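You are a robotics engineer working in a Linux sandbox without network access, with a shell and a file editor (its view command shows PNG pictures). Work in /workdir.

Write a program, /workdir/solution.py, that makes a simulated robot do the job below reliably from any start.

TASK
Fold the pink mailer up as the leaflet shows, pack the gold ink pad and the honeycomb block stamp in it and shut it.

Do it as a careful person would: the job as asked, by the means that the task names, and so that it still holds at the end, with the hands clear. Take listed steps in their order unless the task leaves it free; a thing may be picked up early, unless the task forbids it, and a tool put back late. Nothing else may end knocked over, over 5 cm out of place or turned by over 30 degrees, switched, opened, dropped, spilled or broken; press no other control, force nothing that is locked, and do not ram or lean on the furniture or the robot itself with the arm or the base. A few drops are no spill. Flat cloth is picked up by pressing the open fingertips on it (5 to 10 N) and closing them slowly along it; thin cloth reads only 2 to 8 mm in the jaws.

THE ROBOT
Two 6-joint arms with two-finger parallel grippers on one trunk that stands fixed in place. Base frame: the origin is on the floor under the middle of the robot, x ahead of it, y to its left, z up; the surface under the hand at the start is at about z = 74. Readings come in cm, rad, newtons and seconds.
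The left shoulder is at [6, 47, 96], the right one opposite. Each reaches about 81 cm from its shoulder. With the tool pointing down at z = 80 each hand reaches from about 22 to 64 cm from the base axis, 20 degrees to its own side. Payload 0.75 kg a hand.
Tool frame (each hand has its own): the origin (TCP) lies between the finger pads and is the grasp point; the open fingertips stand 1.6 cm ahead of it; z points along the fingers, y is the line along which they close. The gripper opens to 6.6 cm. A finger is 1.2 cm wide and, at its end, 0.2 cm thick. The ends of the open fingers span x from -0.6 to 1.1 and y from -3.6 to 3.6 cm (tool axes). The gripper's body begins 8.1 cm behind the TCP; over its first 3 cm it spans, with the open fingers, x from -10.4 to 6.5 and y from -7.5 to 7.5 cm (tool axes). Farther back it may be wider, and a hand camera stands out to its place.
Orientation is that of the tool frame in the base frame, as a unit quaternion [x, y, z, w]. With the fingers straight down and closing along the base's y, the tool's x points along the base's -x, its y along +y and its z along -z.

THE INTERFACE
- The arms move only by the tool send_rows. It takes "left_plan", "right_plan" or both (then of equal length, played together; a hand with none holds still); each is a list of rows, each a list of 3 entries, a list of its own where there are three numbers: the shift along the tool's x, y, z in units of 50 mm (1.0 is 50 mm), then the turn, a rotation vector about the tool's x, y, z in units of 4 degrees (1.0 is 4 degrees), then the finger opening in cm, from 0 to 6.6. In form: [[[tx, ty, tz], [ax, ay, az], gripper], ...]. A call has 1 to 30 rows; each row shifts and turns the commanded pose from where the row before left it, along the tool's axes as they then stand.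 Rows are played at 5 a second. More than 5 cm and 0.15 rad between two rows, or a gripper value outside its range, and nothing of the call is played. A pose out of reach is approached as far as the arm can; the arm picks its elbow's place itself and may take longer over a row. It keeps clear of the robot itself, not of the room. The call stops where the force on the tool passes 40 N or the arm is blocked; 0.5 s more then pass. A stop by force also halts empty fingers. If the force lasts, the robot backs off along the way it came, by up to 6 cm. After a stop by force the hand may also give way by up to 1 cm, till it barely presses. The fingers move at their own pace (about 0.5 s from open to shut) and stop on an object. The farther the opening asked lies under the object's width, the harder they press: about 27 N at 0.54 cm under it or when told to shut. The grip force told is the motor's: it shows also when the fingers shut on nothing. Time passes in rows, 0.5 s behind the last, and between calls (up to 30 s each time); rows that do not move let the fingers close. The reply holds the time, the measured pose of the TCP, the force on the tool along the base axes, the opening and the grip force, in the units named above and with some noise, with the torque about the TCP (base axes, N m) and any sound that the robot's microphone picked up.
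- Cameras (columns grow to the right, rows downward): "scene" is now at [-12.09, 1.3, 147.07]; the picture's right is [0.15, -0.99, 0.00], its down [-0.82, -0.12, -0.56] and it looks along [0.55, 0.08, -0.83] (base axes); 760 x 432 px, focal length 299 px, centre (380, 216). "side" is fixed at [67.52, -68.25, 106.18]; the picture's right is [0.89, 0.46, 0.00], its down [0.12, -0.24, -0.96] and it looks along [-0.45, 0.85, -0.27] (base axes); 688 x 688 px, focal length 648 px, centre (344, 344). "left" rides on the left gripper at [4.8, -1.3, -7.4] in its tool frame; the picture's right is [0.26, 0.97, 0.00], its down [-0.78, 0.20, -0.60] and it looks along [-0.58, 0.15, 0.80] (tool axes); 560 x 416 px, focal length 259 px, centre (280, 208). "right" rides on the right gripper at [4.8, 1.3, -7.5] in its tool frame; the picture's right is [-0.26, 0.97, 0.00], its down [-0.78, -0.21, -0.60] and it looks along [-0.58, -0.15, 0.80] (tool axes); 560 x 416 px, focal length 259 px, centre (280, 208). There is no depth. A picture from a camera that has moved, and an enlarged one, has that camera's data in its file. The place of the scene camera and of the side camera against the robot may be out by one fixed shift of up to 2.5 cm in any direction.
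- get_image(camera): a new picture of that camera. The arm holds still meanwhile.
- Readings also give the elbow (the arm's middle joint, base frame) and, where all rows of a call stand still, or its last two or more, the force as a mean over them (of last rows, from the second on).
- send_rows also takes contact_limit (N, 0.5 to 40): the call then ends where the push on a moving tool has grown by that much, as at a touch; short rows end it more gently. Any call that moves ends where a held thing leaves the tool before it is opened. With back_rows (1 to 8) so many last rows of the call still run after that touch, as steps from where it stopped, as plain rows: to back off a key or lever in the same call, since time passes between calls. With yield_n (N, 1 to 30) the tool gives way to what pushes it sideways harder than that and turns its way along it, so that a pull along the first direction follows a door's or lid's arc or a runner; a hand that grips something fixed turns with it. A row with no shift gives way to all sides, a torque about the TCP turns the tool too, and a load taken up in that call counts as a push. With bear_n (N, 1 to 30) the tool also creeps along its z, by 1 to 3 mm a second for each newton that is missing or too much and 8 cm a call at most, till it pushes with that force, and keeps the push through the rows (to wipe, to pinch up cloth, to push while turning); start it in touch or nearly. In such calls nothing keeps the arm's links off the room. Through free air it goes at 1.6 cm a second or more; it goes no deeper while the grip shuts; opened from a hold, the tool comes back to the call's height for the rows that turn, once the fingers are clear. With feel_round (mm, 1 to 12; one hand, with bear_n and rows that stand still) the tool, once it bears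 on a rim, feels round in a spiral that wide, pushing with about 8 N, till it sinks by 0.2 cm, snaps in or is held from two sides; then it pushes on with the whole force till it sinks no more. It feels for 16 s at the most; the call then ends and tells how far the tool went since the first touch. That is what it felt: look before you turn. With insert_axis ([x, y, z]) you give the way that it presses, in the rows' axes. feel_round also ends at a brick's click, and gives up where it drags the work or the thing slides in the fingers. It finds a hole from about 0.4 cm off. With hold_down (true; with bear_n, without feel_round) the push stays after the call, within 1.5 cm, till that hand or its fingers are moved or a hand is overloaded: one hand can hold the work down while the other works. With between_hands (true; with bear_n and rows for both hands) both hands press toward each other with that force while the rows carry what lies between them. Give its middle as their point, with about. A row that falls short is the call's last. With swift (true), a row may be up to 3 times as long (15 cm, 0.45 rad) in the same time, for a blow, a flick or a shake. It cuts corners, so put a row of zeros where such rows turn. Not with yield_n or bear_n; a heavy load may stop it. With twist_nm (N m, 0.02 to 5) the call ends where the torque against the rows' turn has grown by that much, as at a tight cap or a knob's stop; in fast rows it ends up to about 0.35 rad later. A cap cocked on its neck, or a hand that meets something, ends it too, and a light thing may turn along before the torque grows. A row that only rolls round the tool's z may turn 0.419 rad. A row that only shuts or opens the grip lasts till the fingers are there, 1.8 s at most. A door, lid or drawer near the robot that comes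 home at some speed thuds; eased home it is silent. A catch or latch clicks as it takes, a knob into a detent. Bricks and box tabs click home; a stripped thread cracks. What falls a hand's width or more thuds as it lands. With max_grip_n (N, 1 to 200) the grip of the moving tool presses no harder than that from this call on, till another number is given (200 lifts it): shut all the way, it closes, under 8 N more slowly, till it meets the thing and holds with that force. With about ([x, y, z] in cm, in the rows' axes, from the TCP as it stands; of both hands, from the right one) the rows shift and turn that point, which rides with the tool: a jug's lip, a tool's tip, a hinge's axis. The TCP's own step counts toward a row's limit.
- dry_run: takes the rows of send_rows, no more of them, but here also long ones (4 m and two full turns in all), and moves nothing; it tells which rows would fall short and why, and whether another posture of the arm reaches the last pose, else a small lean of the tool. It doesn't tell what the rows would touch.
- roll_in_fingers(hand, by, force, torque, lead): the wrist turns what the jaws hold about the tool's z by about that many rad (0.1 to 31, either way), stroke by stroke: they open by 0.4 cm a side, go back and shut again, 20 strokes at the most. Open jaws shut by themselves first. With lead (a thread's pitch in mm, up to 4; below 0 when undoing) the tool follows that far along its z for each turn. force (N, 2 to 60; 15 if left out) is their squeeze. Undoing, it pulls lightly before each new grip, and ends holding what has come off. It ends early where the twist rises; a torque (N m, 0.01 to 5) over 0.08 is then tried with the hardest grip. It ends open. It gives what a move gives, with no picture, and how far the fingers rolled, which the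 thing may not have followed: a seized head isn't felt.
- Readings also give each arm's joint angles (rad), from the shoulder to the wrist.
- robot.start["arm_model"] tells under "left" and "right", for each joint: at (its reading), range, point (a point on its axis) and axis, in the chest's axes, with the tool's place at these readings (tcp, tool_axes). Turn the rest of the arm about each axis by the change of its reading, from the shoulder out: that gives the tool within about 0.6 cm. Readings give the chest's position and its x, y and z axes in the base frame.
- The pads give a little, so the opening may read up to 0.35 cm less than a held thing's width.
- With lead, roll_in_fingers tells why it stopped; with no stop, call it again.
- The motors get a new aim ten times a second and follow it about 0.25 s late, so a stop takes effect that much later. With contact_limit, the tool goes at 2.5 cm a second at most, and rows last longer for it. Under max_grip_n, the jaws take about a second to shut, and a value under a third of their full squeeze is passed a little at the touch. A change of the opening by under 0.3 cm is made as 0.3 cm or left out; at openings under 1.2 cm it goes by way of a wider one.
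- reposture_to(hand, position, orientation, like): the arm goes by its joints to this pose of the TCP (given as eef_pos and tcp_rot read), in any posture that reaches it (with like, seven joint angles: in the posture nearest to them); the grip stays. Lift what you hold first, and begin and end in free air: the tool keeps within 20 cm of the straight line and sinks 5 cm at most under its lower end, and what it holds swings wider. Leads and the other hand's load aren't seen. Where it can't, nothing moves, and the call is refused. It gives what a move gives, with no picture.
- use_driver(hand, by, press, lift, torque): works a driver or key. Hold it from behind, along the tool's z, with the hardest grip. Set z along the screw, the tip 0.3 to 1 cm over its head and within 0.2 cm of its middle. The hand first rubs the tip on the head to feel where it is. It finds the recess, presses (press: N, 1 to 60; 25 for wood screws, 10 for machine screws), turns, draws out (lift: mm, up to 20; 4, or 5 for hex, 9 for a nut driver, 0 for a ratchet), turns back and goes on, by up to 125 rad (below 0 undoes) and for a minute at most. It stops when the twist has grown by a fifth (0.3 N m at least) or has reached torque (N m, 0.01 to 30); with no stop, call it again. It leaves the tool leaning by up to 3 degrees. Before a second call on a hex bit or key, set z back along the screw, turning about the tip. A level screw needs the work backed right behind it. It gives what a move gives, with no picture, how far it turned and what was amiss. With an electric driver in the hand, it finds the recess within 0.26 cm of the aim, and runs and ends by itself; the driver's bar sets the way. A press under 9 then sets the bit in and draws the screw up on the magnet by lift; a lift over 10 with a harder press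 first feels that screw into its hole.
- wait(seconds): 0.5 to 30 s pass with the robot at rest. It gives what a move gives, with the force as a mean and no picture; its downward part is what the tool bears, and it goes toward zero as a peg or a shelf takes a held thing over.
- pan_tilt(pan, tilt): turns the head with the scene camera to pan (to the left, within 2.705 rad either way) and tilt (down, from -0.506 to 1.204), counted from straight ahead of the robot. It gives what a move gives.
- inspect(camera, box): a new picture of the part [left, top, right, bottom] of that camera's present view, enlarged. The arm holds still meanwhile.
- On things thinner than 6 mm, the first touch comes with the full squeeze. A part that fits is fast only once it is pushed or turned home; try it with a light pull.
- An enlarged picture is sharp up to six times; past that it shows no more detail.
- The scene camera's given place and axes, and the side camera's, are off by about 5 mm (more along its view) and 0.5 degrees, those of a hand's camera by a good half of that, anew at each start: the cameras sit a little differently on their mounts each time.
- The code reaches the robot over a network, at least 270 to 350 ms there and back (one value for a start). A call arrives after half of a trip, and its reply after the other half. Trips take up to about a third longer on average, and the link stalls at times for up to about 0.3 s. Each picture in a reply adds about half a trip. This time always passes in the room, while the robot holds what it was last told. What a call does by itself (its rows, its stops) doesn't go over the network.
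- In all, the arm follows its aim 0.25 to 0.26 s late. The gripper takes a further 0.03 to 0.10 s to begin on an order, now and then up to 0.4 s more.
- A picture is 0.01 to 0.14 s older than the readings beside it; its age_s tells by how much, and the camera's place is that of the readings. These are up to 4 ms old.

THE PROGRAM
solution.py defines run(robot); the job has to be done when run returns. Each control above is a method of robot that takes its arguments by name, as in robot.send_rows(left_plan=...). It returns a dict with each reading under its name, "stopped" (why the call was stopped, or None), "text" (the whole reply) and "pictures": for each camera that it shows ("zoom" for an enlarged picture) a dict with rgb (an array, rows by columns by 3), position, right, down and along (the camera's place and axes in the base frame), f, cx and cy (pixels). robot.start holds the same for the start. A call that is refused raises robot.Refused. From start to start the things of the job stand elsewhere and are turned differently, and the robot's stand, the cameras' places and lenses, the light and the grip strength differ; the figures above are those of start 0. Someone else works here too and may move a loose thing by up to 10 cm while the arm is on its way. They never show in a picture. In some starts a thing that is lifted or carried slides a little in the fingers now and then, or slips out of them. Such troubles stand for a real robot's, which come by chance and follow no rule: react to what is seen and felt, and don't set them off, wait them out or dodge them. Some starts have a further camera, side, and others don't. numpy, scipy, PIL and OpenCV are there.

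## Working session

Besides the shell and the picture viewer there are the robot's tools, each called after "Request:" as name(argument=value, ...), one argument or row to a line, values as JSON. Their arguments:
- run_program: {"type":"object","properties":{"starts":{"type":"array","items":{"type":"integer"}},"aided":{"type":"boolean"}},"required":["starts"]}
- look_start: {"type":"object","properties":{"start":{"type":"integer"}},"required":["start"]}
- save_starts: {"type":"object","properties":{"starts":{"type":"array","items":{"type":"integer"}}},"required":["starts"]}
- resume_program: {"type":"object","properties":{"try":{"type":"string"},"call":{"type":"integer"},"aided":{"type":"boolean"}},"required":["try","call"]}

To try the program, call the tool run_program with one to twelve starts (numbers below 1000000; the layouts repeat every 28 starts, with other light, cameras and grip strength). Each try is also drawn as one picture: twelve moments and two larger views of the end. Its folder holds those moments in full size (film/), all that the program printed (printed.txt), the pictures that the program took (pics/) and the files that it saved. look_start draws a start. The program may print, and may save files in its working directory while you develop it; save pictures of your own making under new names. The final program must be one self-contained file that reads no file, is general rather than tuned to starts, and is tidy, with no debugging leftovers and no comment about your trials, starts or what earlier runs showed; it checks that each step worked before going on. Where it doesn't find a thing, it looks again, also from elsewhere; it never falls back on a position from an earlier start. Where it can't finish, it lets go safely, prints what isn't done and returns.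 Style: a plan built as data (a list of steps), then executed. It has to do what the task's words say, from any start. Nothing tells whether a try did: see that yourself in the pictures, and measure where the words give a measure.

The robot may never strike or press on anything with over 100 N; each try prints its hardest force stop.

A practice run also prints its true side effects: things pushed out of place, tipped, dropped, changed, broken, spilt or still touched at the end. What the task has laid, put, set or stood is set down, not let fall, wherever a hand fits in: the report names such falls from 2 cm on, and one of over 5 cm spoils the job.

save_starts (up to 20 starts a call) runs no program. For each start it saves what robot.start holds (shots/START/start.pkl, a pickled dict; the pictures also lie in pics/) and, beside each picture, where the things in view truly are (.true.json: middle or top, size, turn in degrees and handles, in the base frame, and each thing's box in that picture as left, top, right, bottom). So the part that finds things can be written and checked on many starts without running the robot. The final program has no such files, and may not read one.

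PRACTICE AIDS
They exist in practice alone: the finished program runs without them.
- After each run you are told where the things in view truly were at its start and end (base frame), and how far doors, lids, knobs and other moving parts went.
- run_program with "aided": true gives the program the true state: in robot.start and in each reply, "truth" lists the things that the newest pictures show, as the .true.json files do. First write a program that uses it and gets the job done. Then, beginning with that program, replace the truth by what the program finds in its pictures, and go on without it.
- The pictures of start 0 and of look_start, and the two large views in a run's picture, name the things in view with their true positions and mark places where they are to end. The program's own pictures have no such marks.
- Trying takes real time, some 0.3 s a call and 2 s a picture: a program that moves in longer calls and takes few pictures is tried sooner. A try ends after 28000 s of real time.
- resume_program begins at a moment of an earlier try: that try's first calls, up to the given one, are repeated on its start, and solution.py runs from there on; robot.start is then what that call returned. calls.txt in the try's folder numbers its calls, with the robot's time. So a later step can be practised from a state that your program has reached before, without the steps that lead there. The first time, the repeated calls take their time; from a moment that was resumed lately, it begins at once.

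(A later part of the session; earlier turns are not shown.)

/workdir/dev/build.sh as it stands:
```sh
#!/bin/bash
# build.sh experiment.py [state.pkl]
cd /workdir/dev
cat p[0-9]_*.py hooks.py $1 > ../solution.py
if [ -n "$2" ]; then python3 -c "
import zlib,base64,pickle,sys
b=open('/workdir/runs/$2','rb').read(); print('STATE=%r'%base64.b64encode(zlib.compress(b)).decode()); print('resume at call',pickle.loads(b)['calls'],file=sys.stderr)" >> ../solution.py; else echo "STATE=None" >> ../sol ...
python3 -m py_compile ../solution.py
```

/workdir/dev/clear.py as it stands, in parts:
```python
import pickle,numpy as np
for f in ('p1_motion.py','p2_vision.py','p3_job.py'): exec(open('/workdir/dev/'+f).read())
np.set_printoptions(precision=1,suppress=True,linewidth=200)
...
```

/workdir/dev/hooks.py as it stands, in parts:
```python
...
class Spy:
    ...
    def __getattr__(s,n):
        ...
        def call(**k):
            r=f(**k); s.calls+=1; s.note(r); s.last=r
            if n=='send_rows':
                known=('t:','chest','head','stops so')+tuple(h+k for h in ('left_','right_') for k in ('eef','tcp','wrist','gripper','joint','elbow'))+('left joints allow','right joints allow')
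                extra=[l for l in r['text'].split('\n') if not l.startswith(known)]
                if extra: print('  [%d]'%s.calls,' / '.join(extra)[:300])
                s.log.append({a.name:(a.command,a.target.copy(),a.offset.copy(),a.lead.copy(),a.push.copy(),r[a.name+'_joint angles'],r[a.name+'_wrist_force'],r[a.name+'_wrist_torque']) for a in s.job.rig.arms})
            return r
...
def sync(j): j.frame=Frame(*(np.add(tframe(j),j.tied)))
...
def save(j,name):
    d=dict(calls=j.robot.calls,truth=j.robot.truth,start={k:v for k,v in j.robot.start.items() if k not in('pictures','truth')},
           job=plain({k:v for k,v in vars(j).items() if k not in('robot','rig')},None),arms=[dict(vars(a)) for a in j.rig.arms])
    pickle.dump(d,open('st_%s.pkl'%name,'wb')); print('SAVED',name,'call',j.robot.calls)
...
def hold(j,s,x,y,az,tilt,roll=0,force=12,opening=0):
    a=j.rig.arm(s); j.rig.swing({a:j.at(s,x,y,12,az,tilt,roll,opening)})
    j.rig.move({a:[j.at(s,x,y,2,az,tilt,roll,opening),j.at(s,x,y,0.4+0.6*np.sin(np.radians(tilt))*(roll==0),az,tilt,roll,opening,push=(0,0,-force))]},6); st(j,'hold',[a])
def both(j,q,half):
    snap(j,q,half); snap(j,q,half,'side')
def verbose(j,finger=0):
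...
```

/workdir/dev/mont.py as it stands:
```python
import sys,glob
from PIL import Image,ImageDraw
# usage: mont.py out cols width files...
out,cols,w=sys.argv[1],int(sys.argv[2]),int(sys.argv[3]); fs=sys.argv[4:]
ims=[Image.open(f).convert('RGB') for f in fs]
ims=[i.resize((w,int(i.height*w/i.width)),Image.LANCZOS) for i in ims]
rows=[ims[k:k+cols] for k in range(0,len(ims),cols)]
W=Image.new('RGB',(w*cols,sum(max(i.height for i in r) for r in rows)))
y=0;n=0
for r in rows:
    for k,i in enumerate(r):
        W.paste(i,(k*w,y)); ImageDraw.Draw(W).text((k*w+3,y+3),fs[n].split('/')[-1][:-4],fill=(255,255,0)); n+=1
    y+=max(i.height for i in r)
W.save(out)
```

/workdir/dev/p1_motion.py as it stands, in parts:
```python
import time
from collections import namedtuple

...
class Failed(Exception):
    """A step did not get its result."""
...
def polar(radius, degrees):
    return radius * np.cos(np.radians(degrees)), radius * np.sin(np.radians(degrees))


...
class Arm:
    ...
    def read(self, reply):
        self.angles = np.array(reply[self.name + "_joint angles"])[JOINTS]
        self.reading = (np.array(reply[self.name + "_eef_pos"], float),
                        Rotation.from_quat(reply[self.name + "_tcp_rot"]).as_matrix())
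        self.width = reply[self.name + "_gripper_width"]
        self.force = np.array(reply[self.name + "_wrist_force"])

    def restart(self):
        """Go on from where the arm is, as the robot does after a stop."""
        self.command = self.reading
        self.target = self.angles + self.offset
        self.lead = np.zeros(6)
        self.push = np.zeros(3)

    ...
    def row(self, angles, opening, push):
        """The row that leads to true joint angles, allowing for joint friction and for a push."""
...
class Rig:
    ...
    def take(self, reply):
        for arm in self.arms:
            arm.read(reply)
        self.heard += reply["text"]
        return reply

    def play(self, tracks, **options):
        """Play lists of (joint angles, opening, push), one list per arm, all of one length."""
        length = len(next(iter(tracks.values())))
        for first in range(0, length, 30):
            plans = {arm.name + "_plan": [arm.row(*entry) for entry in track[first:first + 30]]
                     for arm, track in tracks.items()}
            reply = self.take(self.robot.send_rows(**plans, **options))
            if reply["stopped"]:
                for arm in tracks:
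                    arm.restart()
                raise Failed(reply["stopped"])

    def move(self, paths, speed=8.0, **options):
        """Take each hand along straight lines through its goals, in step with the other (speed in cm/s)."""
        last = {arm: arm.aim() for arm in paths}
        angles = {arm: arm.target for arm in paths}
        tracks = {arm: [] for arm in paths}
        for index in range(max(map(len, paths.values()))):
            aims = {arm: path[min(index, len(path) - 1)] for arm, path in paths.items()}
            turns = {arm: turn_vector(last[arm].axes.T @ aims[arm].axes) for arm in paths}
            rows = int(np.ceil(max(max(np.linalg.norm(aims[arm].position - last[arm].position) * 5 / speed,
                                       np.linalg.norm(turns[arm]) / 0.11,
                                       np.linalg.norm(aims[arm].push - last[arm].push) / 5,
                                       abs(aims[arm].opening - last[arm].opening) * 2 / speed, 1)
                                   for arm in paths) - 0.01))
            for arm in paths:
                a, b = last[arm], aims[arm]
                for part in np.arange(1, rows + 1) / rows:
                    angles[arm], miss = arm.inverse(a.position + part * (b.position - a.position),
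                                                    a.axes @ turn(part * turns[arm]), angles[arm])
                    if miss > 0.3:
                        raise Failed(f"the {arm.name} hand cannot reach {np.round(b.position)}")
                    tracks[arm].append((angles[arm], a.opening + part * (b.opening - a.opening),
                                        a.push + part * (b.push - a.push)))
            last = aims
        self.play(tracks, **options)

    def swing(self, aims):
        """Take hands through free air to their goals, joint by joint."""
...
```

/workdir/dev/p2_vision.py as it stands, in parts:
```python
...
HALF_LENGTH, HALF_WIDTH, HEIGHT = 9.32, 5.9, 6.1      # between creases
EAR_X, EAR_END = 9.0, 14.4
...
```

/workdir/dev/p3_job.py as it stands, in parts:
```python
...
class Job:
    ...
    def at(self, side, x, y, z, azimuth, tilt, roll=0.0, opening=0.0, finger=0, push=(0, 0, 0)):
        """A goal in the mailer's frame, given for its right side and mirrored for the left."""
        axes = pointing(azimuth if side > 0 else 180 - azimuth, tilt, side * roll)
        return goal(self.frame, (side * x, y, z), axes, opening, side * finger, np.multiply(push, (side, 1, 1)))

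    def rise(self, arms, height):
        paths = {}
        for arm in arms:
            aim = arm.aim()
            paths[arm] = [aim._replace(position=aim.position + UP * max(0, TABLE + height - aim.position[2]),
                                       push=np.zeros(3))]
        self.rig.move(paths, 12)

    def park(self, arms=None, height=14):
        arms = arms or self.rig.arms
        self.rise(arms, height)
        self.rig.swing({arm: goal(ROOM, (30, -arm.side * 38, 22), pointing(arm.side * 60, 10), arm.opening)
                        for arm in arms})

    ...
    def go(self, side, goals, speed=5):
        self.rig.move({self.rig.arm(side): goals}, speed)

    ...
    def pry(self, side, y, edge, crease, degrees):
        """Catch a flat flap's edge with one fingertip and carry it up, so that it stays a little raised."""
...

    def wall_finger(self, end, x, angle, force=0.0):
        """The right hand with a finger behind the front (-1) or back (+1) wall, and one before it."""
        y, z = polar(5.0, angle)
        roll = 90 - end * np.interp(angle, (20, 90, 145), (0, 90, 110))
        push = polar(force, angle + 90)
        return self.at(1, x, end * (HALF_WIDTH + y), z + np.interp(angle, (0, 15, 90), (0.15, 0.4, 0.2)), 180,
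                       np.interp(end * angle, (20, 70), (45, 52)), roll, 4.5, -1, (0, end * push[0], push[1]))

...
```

View /workdir/dev/m1.png

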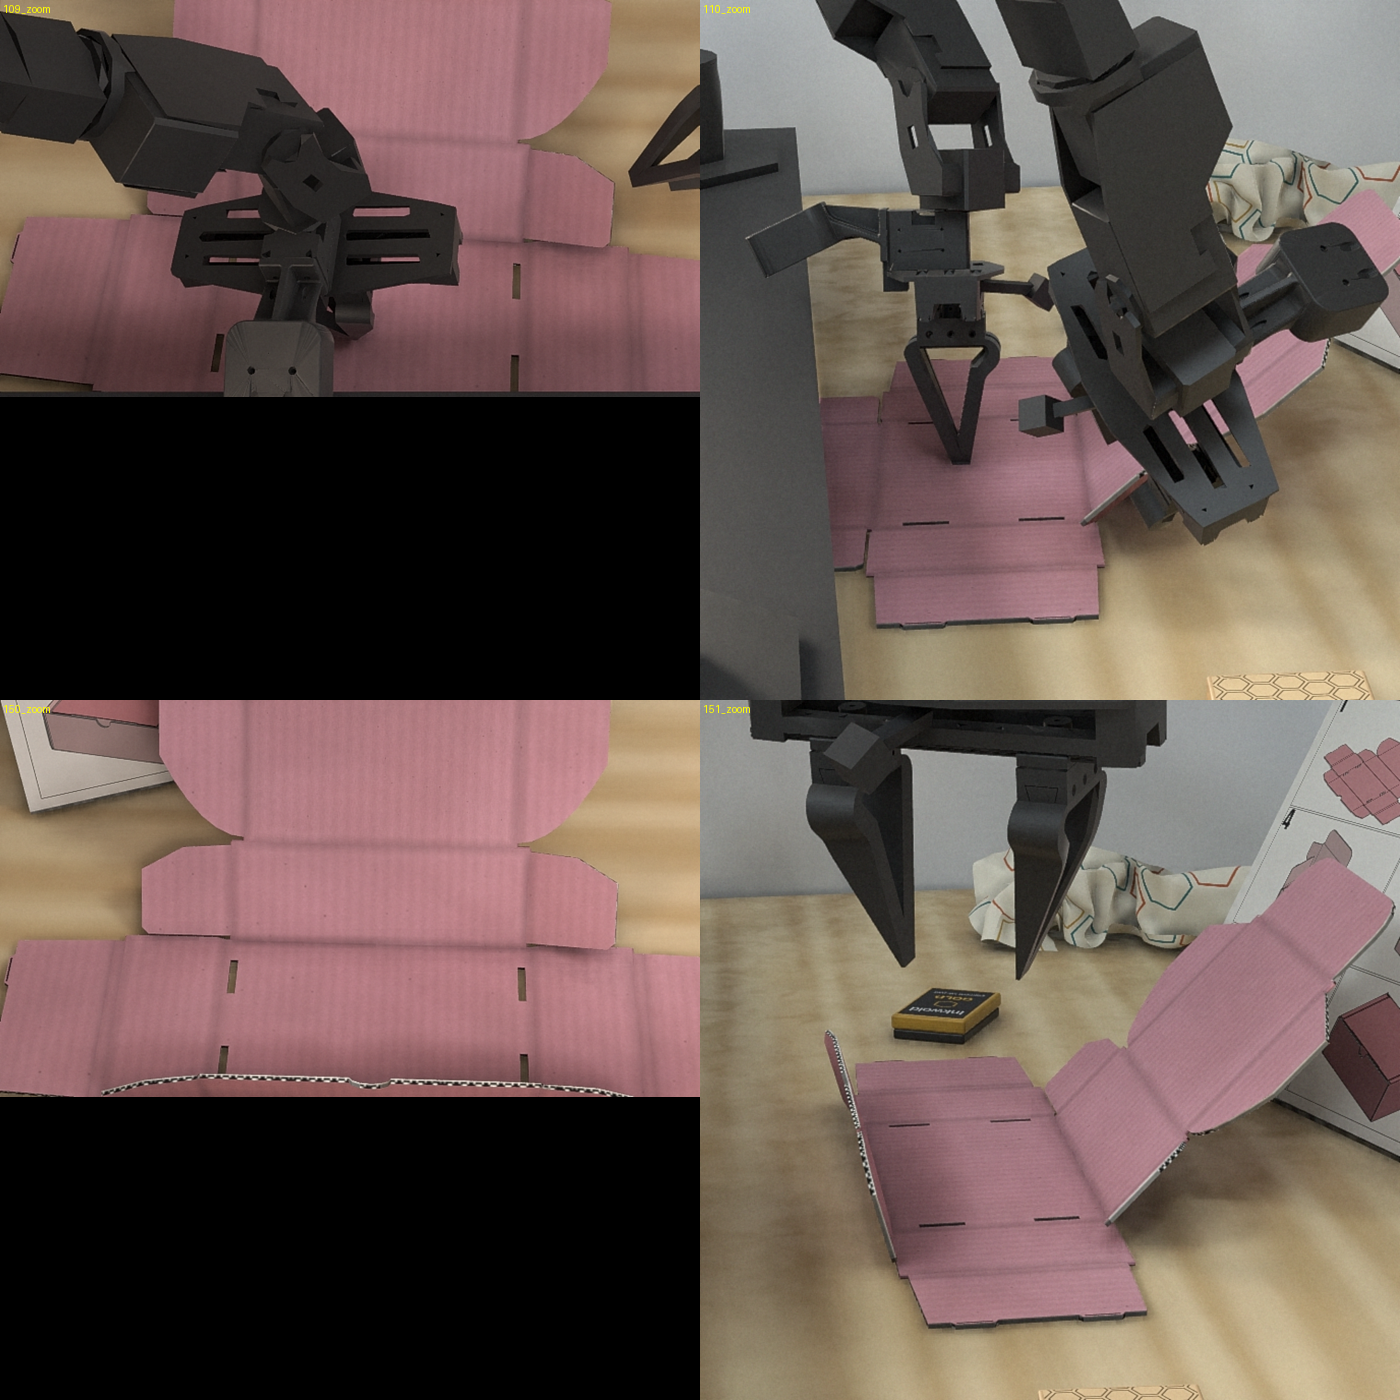

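```bash
cd /workdir/dev; python3 - <<'E'
import re
s=open('hooks.py').read()
s=s.replace("('left joints allow','right joints allow')","('left joints allow','right joints allow')").replace("extra=[l for l in r['text'].split('\\n') if not l.startswith(known)]","extra=[l for l in r['text'].split('\\n') if not l.startswith(known) and 'joints allow' not in l]")
open('hooks.py','w').write(s)
E
cat > x4.py <<'E'
def experiment(j):
    R=j.rig.right; L=j.rig.left; verbose(j,-1)
    j.hold(-1,0,-1.5,125,45,180); sync(j)
    def W(x,a,f=0,o=4.5,r=4.2,az=180,t=52):
        y,z=polar(r,a); p=polar(f,a+90)
        return j.at(1,x,HALF_WIDTH+y,z+.2,az,t,90-np.interp(a,(20,90,145),(0,90,110)),o,-1,(0,p[0],p[1]))
    j.rig.swing({R:W(17,30)})
    j.go(1,[W(16.5,22),W(11,22),W(7.5,22)],7)
    for a in (50,70,85,100,115):
        j.go(1,[W(7.5,a,2.5+.055*a)],4)
        if a>80: both(j,(9,5,5),12)
    j.go(1,[W(7.5,90,6)],4)
    j.go(1,[W(7.5,90,6,o=0.6)],4); both(j,(9,5,5),12)
    for a in (105,120,135,145):
        j.go(1,[W(7.5,a,2.5+.055*a,o=.6)],4)
    both(j,(9,3,5),14)
E
./build.sh x4.py 019_start3/st_slid.pkl
```

```text
resume at call 88
```

Request:
resume_program(
  try="019_start3",
  call=88,
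  aided=true,
)

```text
start 3: the program ran to its end; ended at 230 s after 17 calls; force stops 0; side effects: parcel is still touched; parcel back is still touched; parcel right dust is still touched; parcel right back ear is still touched; picture: runs/020_start3/film.png
truly, at the start (base frame, cm): pink mailer middle [29.5, 0.7, 74.1], turned -120.0 degrees; gold ink pad middle [39.5, 32.0, 74.9], turned 152.0 degrees; pink mailer inside top [29.8, 0.5, 74.3], turned -120.0 degrees; honeycomb block stamp middle [36.8, -35.5, 74.9], turned -96.0 degrees; pink mailer right lid wing middle [39.8, -17.2, 74.1], turned to 0.0 degrees (shut 90.0, open 0.0); pink mailer right back ear middle [31.4, -13.8, 74.1], turned to 0.0 degrees (shut 90.0, open 0.0); pink mailer lid middle [44.9, -8.1, 74.1], turned to -0.0 degrees (shut 90.0, open 0.0); pink mailer left front ear middle [27.6, 15.2, 74.1], turned to -0.0 degrees (shut 90.0, open 0.0); pink mailer left outer wall middle [35.6, 11.5, 74.1], turned to -0.0 degrees (shut 90.0, open 0.0); pink mailer left wall top middle [37.3, 14.4, 74.1], turned to 0.0 degrees (shut 90.0, open 0.0); pink mailer back wall middle [37.3, -3.7, 74.1], turned to -0.0 degrees (shut 90.0, open 0.0); pink mailer left inner wall middle [39.0, 17.3, 74.1], turned to 0.0 degrees (shut 90.0, open 0.0); pink mailer tuck flap middle [52.2, -12.3, 74.1], turned to -0.0 degrees (shut 90.0, open 0.0); pink mailer right outer wall middle [23.3, -10.1, 74.1], turned to -0.0 degrees (shut 90.0, open 0.0); pink mailer right wall top middle [21.7, -13.0, 74.1], turned to 0.0 degrees (shut 90.0, open 0.0); pink mailer right inner wall middle [20.0, -15.9, 74.1], turned to 0.0 degrees (shut 90.0, open 0.0)
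truly, at the end (base frame, cm): pink mailer middle [36.4, -0.6, 74.2], turned -96.0 degrees; gold ink pad middle [39.5, 32.0, 74.9], turned 152.0 degrees; pink mailer inside top [36.8, -0.6, 74.3], turned -96.0 degrees; honeycomb block stamp middle [36.8, -35.5, 74.9], turned -96.0 degrees; pink mailer right back ear middle [41.0, -12.7, 77.1], turned to 9.4 degrees (shut 90.0, open 0.0); pink mailer front wall middle [27.5, 0.4, 74.2], turned to 0.2 degrees (shut 90.0, open 0.0); pink mailer right lid wing middle [43.0, -11.8, 86.0], turned to -3.3 degrees (shut 90.0, open 0.0); pink mailer back wall middle [42.7, -1.3, 77.2], turned to 82.2 degrees (shut 90.0, open 0.0); pink mailer right outer wall middle [35.0, -12.9, 74.2], turned to 0.1 degrees (shut 90.0, open 0.0); pink mailer right wall top middle [34.7, -16.3, 74.2], turned to 0.2 degrees (shut 90.0, open 0.0); pink mailer lid middle [44.0, -1.4, 85.9], turned to -1.6 degrees (shut 90.0, open 0.0); pink mailer left outer wall middle [37.7, 11.7, 74.2], turned to 0.1 degrees (shut 90.0, open 0.0); pink mailer left front ear middle [28.9, 11.9, 74.2], turned to 0.1 degrees (shut 90.0, open 0.0); pink mailer right inner wall middle [34.3, -19.6, 74.2], turned to 0.0 degrees (shut 90.0, open 0.0); pink mailer right front ear middle [26.4, -11.2, 74.2], turned to 0.0 degrees (shut 90.0, open 0.0); pink mailer left back ear middle [43.9, 10.3, 77.1], turned to 0.0 degrees (shut 90.0, open 0.0)
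truly, parts that move: pink mailer right lid wing turns from 90 (shut) to 0 (open) degrees: 0 at the start, -11.9 to 3.5 on the way, -3.3 at the end; pink mailer right back ear turns from 90 (shut) to 0 (open) degrees: 0 at the start, 0 to 45 on the way, 9.4 at the end; pink mailer lid turns from 90 (shut) to 0 (open) degrees: -0 at the start, -1.8 to 0.6 on the way, -1.6 at the end; pink mailer left front ear turns from 90 (shut) to 0 (open) degrees: -0 at the start, -0 to 0.1 on the way, 0.1 at the end; pink mailer left outer wall turns from 90 (shut) to 0 (open) degrees: -0 at the start, -0 to 0.1 on the way, 0.1 at the end; pink mailer left wall top turns from 90 (shut) to 0 (open) degrees: 0 at the start, 0 to 0 on the way, 0 at the end; pink mailer back wall turns from 90 (shut) to 0 (open) degrees: -0 at the start, -0 to 96.3 on the way, 82.2 at the end; pink mailer left inner wall turns from 90 (shut) to 0 (open) degrees: 0 at the start, 0 to 0 on the way, 0 at the end
90 hold | B=34 Rbe=21 | ([36.9, -0.1, 74.1], -92.0, 0) l[ 0.2 -1.9  0.5] e[ 0.2 -0.4 -0.2] F[-6 -3 19] w0.00
92 experiment | B=35 Rbe=35 | ([37.0, -0.1, 74.1], -92.0, 0) r[ 8.2 10.2  1.8] e[0.7 0.4 0. ] F[ 7 -5  2] w4.51
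93 experiment | B=66 Rbe=22 | ([37.0, -0.1, 74.1], -92.0, 0) r[7.7 8.2 2.8] e[ 0.2 -0.4 -0.6] F[-4  8 -9] w4.54
94 experiment | B=83 Rbe=22 | ([36.9, -0.2, 74.1], -92.0, 0) r[7.8 6.9 3.5] e[ 0.3 -0.4 -0.6] F[-3  8 -9] w4.56
95 experiment | B=89 Rbe=22 | ([36.8, -0.3, 74.1], -93.0, 0) r[8.1 5.8 3.6] e[ 0.6 -0.4 -0.7] F[-3 12 -7] w4.56
98 experiment | B=96 Rbe=21 | ([36.6, -0.4, 74.1], -95.0, 0) r[8.3 5.  3.6] e[ 0.8 -0.2 -0.6] F[-2 11 -7] w4.58
101 experiment | B=96 Rbe=21 | ([36.5, -0.5, 74.1], -96.0, 0) r[8.5 4.8 3.7] e[ 0.9  0.5 -0.3] F[-3 14 -3] w4.63
104 experiment | B=88 Rbe=21 Rwing=4 | ([36.4, -0.5, 74.1], -96.0, 0) r[7.8 5.4 4.2] e[ 0.4 -0.5 -0.2] F[ 7 -5  3] w4.51
  [105] stopped in row 3 (right hand): the held thing left the tool; the commanded pose is now the measured one
105 experiment | B=82 lid=-2 Rbe=9 Rwing=-3 | ([36.4, -0.6, 74.2], -96.0, 0) r[8.2 5.6 4. ] e[0. 0. 0.] F[-1  2  0] w0.58
Traceback (most recent call last):
  File "solution.py", line 742, in run
    try: experiment(j)
         ~~~~~~~~~~^^^
  File "solution.py", line 774, in experiment
    j.go(1,[W(7.5,90,6,o=0.6)],4); both(j,(9,5,5),12)
    ~~~~^^^^^^^^^^^^^^^^^^^^^^^^^
  File "solution.py", line 627, in go
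    self.rig.move({self.rig.arm(side): goals}, speed)
    ~~~~~~~~~~~~~^^^^^^^^^^^^^^^^^^^^^^^^^^^^^^^^^^^^
  File "solution.py", line 759, in move
    try: mv(paths,*a,**k)
         ~~^^^^^^^^^^^^^^
  File "solution.py", line 221, in move
    self.play(tracks, **options)
    ~~~~~~~~~^^^^^^^^^^^^^^^^^^^
  File "solution.py", line 196, in play
    raise Failed(reply["stopped"])
<run_path>.Failed: stopped in row 3 (right hand): the held thing left the tool; the commanded pose is now the measured one
```

```bash
cd /workdir; ls runs/020_start3/pics; python3 dev/mont.py dev/m1.png 2 600 $(ls runs/020_start3/pics/*zoom.png | tail -2)
```

```text
125_zoom.json
125_zoom.png
126_zoom.json
126_zoom.png
128_zoom.json
128_zoom.png
129_zoom.json
129_zoom.png
131_zoom.json
131_zoom.png
132_zoom.json
132_zoom.png
```

View /workdir/dev/m1.png

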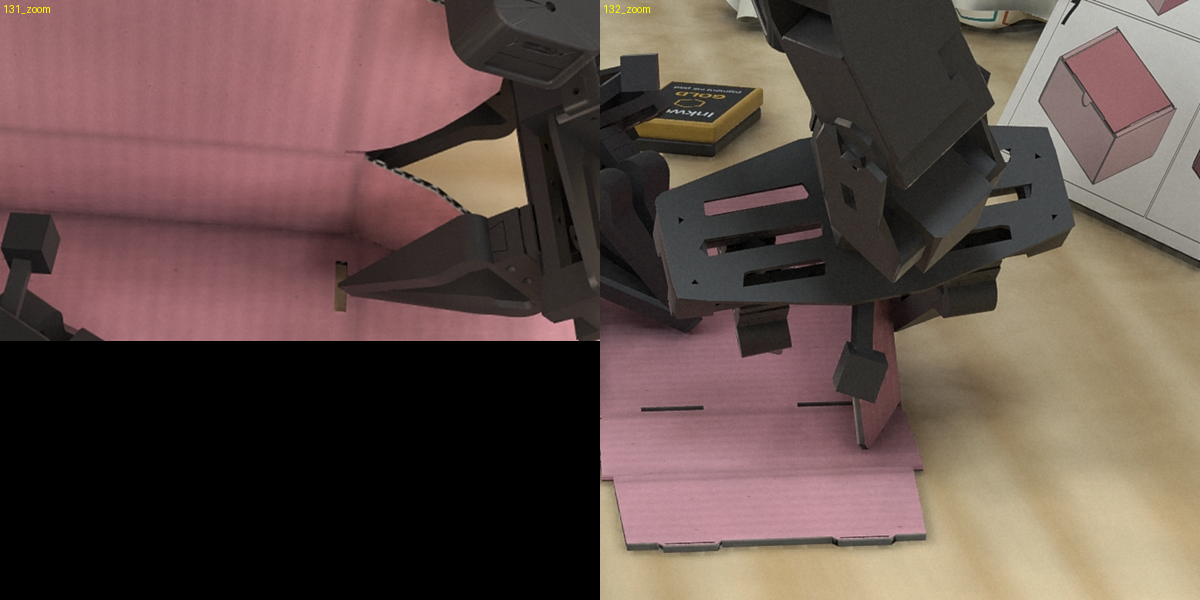

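```bash
cd /workdir/dev
python3 - <<'E'
s=open('p1_motion.py').read()
old=s[s.index('    def play(self'):s.index('    def move(self')]
new='''    def play(self, tracks, carrying=False, **options):
        """Play lists of (joint angles, opening, push), one list per arm, all of one length."""
        done, length = 0, len(next(iter(tracks.values())))
        while done < length:
            plans = {arm.name + "_plan": [arm.row(*entry) for entry in track[done:done + 30]]
                     for arm, track in tracks.items()}
            stop = self.take(self.robot.send_rows(**plans, **options))["stopped"]
            if stop:
                for arm in tracks:
                    arm.restart()
                if carrying or "left the tool" not in stop:
                    raise Failed(stop)
            done += int(re.search(r"row (\\d+)", stop).group(1)) if stop else 30

'''
s=s.replace(old,new).replace("import time\n","import re\n")
open('p1_motion.py','w').write(s)
s=open('p3_job.py').read()
s=s[:s.index('    def wall_finger')]+'''    def wall_finger(self, end, x, angle, force=0.0, opening=4.5, yaw=0.0):
        """The right hand with a finger behind the front (-1) or back (+1) wall, and one before it."""
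        y, z = polar(4.4, angle)
        roll = 90 - end * np.interp(angle, (20, 90, 145), (0, 90, 110))
        push = polar(force, angle + 90)
        return self.at(1, x, end * (HALF_WIDTH + y), z + np.interp(angle, (0, 15, 90), (0.15, 0.4, 0.2)),
                       180 + end * yaw, np.interp(angle, (0, 20), (45, 52)), roll, opening, -1,
                       (0, end * push[0], push[1]))

    def lift_wall(self, end):
        """Slip a finger under the raised ear and lift its wall, which then stays half way up."""
        self.rig.swing({self.rig.right: self.wall_finger(end, 17, 40)})
        self.go(1, [self.wall_finger(end, 16.5, 0), self.wall_finger(end, 11, 0)], 7)
        self.go(1, [self.wall_finger(end, 8.2, 0)], 3)
        self.go(1, [self.wall_finger(end, 8.2, angle, 2.5 + 0.055 * angle) for angle in np.linspace(10, 92, 8)], 4)
        self.go(1, [self.wall_finger(end, 8.8, angle) for angle in (80, 60, 40, 25)]
                + [self.wall_finger(end, 17, 25)], 7)

    def crease_wall(self, end, first):
        """Fold a half raised wall far over. Its ear is pressed flat on the way, or it would dig in."""
        self.rig.swing({self.rig.right: self.wall_finger(end, 17, max(first, 40))})
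        self.go(1, [self.wall_finger(end, 16.5, first), self.wall_finger(end, 7.5, first)], 6)
        self.go(1, [self.wall_finger(end, 7.5, angle, force, opening, yaw) for angle, force, opening, yaw in [
            (50, 2, 4.5, 0), (65, 3, 4.5, 0), (80, 4, 4.5, 0), (86, 5, 0.8, 0), (86, 5, 0.8, 14), (100, 7, 1.0, 10),
            (110, 8, 2, 5), (120, 9, 3, 0), (130, 10, 4, 0), (140, 10, 4.5, 0), (148, 11, 4.5, 0)]], 4)
        self.go(1, [self.wall_finger(end, 7.8, angle) for angle in (135, 110, 85, 60)]
                + [self.wall_finger(end, 17, 60)], 7)
'''
open('p3_job.py','w').write(s)
E
cat > x4.py <<'E'
def experiment(j):
    R=j.rig.right; L=j.rig.left; verbose(j,-1)
    j.hold(-1,1,-1.5,125,45,180); sync(j)
    j.crease_wall(1,22)
    j.park([R]); j.rise([L],12); sync(j); save(j,'back'); both(j,(0,4,8),20)
    j.hold(-1,0,1,180,12,-90); sync(j)
    j.pry(1,-8.6,EAR_END,EAR_X,50); sync(j)
    j.lift_wall(-1); sync(j)
    j.crease_wall(-1,25)
    j.park(); sync(j); save(j,'walls'); both(j,(0,4,8),20)
E
./build.sh x4.py 019_start3/st_slid.pkl
```

```text
resume at call 88
```

Request:
resume_program(
  try="019_start3",
  call=88,
  aided=true,
)

```text
start 3: the program ran to its end; ended at 282 s after 27 calls; force stops 1, the hardest at 42 N; side effects: parcel is still touched; parcel right inner is still touched; picture: runs/021_start3/film.png
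truly, at the start (base frame, cm): pink mailer middle [29.5, 0.7, 74.1], turned -120.0 degrees; gold ink pad middle [39.5, 32.0, 74.9], turned 152.0 degrees; pink mailer inside top [29.8, 0.5, 74.3], turned -120.0 degrees; honeycomb block stamp middle [36.8, -35.5, 74.9], turned -96.0 degrees; pink mailer right lid wing middle [39.8, -17.2, 74.1], turned to 0.0 degrees (shut 90.0, open 0.0); pink mailer right back ear middle [31.4, -13.8, 74.1], turned to 0.0 degrees (shut 90.0, open 0.0); pink mailer lid middle [44.9, -8.1, 74.1], turned to -0.0 degrees (shut 90.0, open 0.0); pink mailer left front ear middle [27.6, 15.2, 74.1], turned to -0.0 degrees (shut 90.0, open 0.0); pink mailer left outer wall middle [35.6, 11.5, 74.1], turned to -0.0 degrees (shut 90.0, open 0.0); pink mailer left wall top middle [37.3, 14.4, 74.1], turned to 0.0 degrees (shut 90.0, open 0.0); pink mailer back wall middle [37.3, -3.7, 74.1], turned to -0.0 degrees (shut 90.0, open 0.0); pink mailer left inner wall middle [39.0, 17.3, 74.1], turned to 0.0 degrees (shut 90.0, open 0.0); pink mailer tuck flap middle [52.2, -12.3, 74.1], turned to -0.0 degrees (shut 90.0, open 0.0); pink mailer right outer wall middle [23.3, -10.1, 74.1], turned to -0.0 degrees (shut 90.0, open 0.0); pink mailer right wall top middle [21.7, -13.0, 74.1], turned to 0.0 degrees (shut 90.0, open 0.0); pink mailer right inner wall middle [20.0, -15.9, 74.1], turned to 0.0 degrees (shut 90.0, open 0.0)
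truly, at the end (base frame, cm): pink mailer middle [36.3, -0.1, 74.1], turned -96.0 degrees; gold ink pad middle [39.5, 32.0, 74.9], turned 152.0 degrees; pink mailer inside top [36.7, -0.1, 74.3], turned -96.0 degrees; honeycomb block stamp middle [36.8, -35.5, 74.9], turned -96.0 degrees; pink mailer right wall top middle [34.7, -15.8, 74.2], turned to -1.0 degrees (shut 90.0, open 0.0); pink mailer right front ear middle [26.3, -10.6, 74.9], turned to 15.8 degrees (shut 90.0, open 0.0); pink mailer right inner wall middle [34.3, -19.1, 74.2], turned to 1.0 degrees (shut 90.0, open 0.0); pink mailer right outer wall middle [35.0, -12.4, 74.2], turned to 0.1 degrees (shut 90.0, open 0.0); pink mailer back wall middle [44.1, -0.9, 76.6], turned to 52.3 degrees (shut 90.0, open 0.0); pink mailer front wall middle [27.5, 0.9, 74.2], turned to 0.0 degrees (shut 90.0, open 0.0); pink mailer left outer wall middle [37.7, 12.3, 74.2], turned to 0.1 degrees (shut 90.0, open 0.0); pink mailer left back ear middle [45.2, 10.7, 76.5], turned to -0.2 degrees (shut 90.0, open 0.0); pink mailer right back ear middle [42.3, -12.3, 76.8], turned to 12.4 degrees (shut 90.0, open 0.0); pink mailer left front ear middle [28.8, 12.4, 74.2], turned to 0.9 degrees (shut 90.0, open 0.0); pink mailer lid middle [49.4, -1.5, 83.5], turned to -0.1 degrees (shut 90.0, open 0.0); pink mailer left wall top middle [38.0, 15.6, 74.2], turned to 0.0 degrees (shut 90.0, open 0.0)
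truly, parts that move: pink mailer right lid wing turns from 90 (shut) to 0 (open) degrees: 0 at the start, -1.3 to 1.4 on the way, 1.4 at the end; pink mailer right back ear turns from 90 (shut) to 0 (open) degrees: 0 at the start, 0 to 32.9 on the way, 12.4 at the end; pink mailer lid turns from 90 (shut) to 0 (open) degrees: -0 at the start, -0.7 to 0.8 on the way, -0.1 at the end; pink mailer left front ear turns from 90 (shut) to 0 (open) degrees: -0 at the start, -0 to 1 on the way, 0.9 at the end; pink mailer left outer wall turns from 90 (shut) to 0 (open) degrees: -0 at the start, -0 to 1.3 on the way, 0.1 at the end; pink mailer left wall top turns from 90 (shut) to 0 (open) degrees: 0 at the start, 0 to 0 on the way, 0 at the end; pink mailer back wall turns from 90 (shut) to 0 (open) degrees: -0 at the start, -0 to 116.1 on the way, 52.3 at the end; pink mailer left inner wall turns from 90 (shut) to 0 (open) degrees: 0 at the start, 0 to 0 on the way, 0 at the end
] F[ 5  1 -6] w5.04
106 pry | B=52 Rbe=12 Rfe=40 | ([36.3, 0.0, 74.1], -96.0, 0) r[13.3 -8.3  3.5] e[ 1.3  0.3 -0.4] F[11 -2  2] w5.09
107 pry | B=52 Rbe=12 Rfe=16 | ([36.3, 0.0, 74.1], -96.0, 0) r[16.6 -8.5  3.6] e[ 0.2  0.1 -0.2] F[-5  2 -4] w4.97
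  [108] right hand out of reach, approached as far as the arm can: row 7 (row 7: the arm would meet the robot's body; short by 0.5 cm and 0.07 rad)
  [109] right hand out of reach, approached as far as the arm can: row 2 (row 2: the arm would meet the robot's body; short by 0.6 cm and 0.07 rad)
109 lift_wall | B=52 Rbe=12 Rfe=16 | ([36.3, 0.0, 74.1], -96.0, 0) r[ 17.8 -15.9   1.7] e[ 5.7 -4.9  1. ] F[ 4 -2  3] w4.46
  [110] right hand out of reach, approached as far as the arm can: row 1 (row 1: the arm would meet the robot's body; short by 0.6 cm and 0.0 rad)
110 lift_wall | B=52 Rbe=12 Rfe=16 | ([36.3, 0.0, 74.1], -96.0, 0) r[ 17.8 -15.9   1.7] e[ 8.5 -4.9  1. ] F[ 3 -2  3] w4.46
111 lift_wall | B=52 Rbe=12 Rfe=16 | ([36.3, 0.0, 74.1], -96.0, 0) r[15.3 -8.8  3.9] e[ 6.4 -2.7 -1.1] F[ 3 -3  3] w4.46
112 lift_wall | B=52 Rbe=12 Rfe=16 | ([36.3, 0.0, 74.1], -96.0, 0) r[ 24.3 -12.8   7.3] e[ 6.2 -2.2  4.5] F[-4  4 -4] w4.46
114 crease_wall | B=52 Rbe=12 Rfe=16 | ([36.3, 0.0, 74.1], -96.0, 0) r[ 16.4 -15.1   3.1] e[ 7.7 -4.5  0.4] F[ 5 -2  2] w4.46
  [115] stopped in row 30 (right hand): the force on the tool passed its limit at 42 N (the readings are from after the stop); the commanded pose is now the measured one
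115 crease_wall | B=52 Rbe=12 Rfe=16 | ([36.3, 0.0, 74.1], -96.0, 0) r[15.3 -7.8  2.4] e[0. 0. 0.] F[ 3 -2  5] w4.46
       ^^^^^^^^^^^^^^^^^^^^^^^^^^^^^^^^^^^^^^^^^^^^^^^^^^^^^^^^^^^^^^^^^^^^^^^^^^^^^^^^^^^^^^^^^^^^^^^^^^^^^^^^
        (110, 8, 2, 5), (120, 9, 3, 0), (130, 10, 4, 0), (140, 10, 4.5, 0), (148, 11, 4.5, 0)]], 4)
        ^^^^^^^^^^^^^^^^^^^^^^^^^^^^^^^^^^^^^^^^^^^^^^^^^^^^^^^^^^^^^^^^^^^^^^^^^^^^^^^^^^^^^^^^^^^
  File "solution.py", line 629, in go
    self.rig.move({self.rig.arm(side): goals}, speed)
    ~~~~~~~~~~~~~^^^^^^^^^^^^^^^^^^^^^^^^^^^^^^^^^^^^
  File "solution.py", line 772, in move
    try: mv(paths,*a,**k)
         ~~^^^^^^^^^^^^^^
  File "solution.py", line 223, in move
    self.play(tracks, **options)
    ~~~~~~~~~^^^^^^^^^^^^^^^^^^^
  File "solution.py", line 197, in play
    raise Failed(stop)
<run_path>.Failed: stopped in row 30 (right hand): the force on the tool passed its limit at 42 N (the readings are from after the stop); the commanded pose is now the measured one
```

```bash
cd /workdir; head -24 runs/021_start3/printed.txt | cut -c1-220; python3 dev/mont.py dev/m1.png 3 560 runs/021_start3/film/* ; ls runs/021_start3/film
```

```text
90 hold | B=34 Rbe=21 | ([36.9, -0.1, 74.1], -92.0, 0) l[-0.8 -2.1  0.5] e[ 0.2 -0.6 -0.2] F[-5 -4 19] w0.00
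92 crease_wall | B=36 Rbe=33 | ([37.0, -0.1, 74.1], -92.0, 0) r[ 8.1 10.5  2. ] e[ 0.6  0.5 -0.1] F[ 7 -4  3] w4.51
93 crease_wall | B=116 Rbe=11 Rout=-4 Rtop=4 | ([36.6, -0.4, 74.3], -95.0, 1) r[8.  3.7 3.8] e[0.5 1.4 1.2] F[-3 10 17] w4.66
94 crease_wall | B=54 Rbe=12 | ([36.5, -0.5, 74.1], -95.0, 0) r[17.2  7.8  3.8] e[ 0.2 -0.3 -0.3] F[-3  6 -5] w4.46
95 rise | B=54 Rbe=12 | ([36.5, -0.5, 74.1], -95.0, 0) r[17.3  8.  12. ] e[ 0.3 -0.1  0.1] F[ 0  0 -4] w4.46
97 rise | B=52 Rbe=12 | ([36.2, 0.0, 74.2], -96.0, 0) l[-0.8 -1.5 11. ] e[ 0.3 -0.   0.1] F[ 1  0 -5] w0.00
SAVED back call 97
101 hold | B=52 Rbe=12 | ([36.2, 0.0, 74.1], -96.0, 0) l[-0.4  0.6  0.4] e[-0.4 -0.4  0. ] F[-3 -2 26] w0.00
103 pry | B=52 Rbe=12 | ([36.2, 0.0, 74.1], -96.0, 0) r[15.2 -8.4 -0. ] e[-0.1  0.2  0.2] F[ 4 -2  3] w4.97
104 pry | B=52 Rbe=12 | ([36.2, 0.0, 74.1], -96.0, 0) r[15.2 -8.4 -0.1] e[1.7 0.2 0.1] F[23 -7 18] w5.18
105 pry | B=52 Rbe=12 Rfe=4 | ([36.3, 0.0, 74.1], -96.0, 0) r[14.5 -8.3  0.3] e[ 1.   0.3 -0.6] F[ 5  1 -6] w5.04
106 pry | B=52 Rbe=12 Rfe=40 | ([36.3, 0.0, 74.1], -96.0, 0) r[13.3 -8.3  3.5] e[ 1.3  0.3 -0.4] F[11 -2  2] w5.09
107 pry | B=52 Rbe=12 Rfe=16 | ([36.3, 0.0, 74.1], -96.0, 0) r[16.6 -8.5  3.6] e[ 0.2  0.1 -0.2] F[-5  2 -4] w4.97
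  [108] right hand out of reach, approached as far as the arm can: row 7 (row 7: the arm would meet the robot's body; short by 0.5 cm and 0.07 rad)
  [109] right hand out of reach, approached as far as the arm can: row 2 (row 2: the arm would meet the robot's body; short by 0.6 cm and 0.07 rad)
109 lift_wall | B=52 Rbe=12 Rfe=16 | ([36.3, 0.0, 74.1], -96.0, 0) r[ 17.8 -15.9   1.7] e[ 5.7 -4.9  1. ] F[ 4 -2  3] w4.46
  [110] right hand out of reach, approached as far as the arm can: row 1 (row 1: the arm would meet the robot's body; short by 0.6 cm and 0.0 rad)
110 lift_wall | B=52 Rbe=12 Rfe=16 | ([36.3, 0.0, 74.1], -96.0, 0) r[ 17.8 -15.9   1.7] e[ 8.5 -4.9  1. ] F[ 3 -2  3] w4.46
111 lift_wall | B=52 Rbe=12 Rfe=16 | ([36.3, 0.0, 74.1], -96.0, 0) r[15.3 -8.8  3.9] e[ 6.4 -2.7 -1.1] F[ 3 -3  3] w4.46
112 lift_wall | B=52 Rbe=12 Rfe=16 | ([36.3, 0.0, 74.1], -96.0, 0) r[ 24.3 -12.8   7.3] e[ 6.2 -2.2  4.5] F[-4  4 -4] w4.46
114 crease_wall | B=52 Rbe=12 Rfe=16 | ([36.3, 0.0, 74.1], -96.0, 0) r[ 16.4 -15.1   3.1] e[ 7.7 -4.5  0.4] F[ 5 -2  2] w4.46
  [115] stopped in row 30 (right hand): the force on the tool passed its limit at 42 N (the readings are from after the stop); the commanded pose is now the measured one
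115 crease_wall | B=52 Rbe=12 Rfe=16 | ([36.3, 0.0, 74.1], -96.0, 0) r[15.3 -7.8  2.4] e[0. 0. 0.] F[ 3 -2  5] w4.46
       ^^^^^^^^^^^^^^^^^^^^^^^^^^^^^^^^^^^^^^^^^^^^^^^^^^^^^^^^^^^^^^^^^^^^^^^^^^^^^^^^^^^^^^^^^^^^^^^^^^^^^^^^
00_202s.png
01_213s.png
02_213s.png
03_228s.png
04_228s.png
05_242s.png
06_242s.png
07_255s.png
08_255s.png
09_270s.png
10_270s.png
11_282s.png
```

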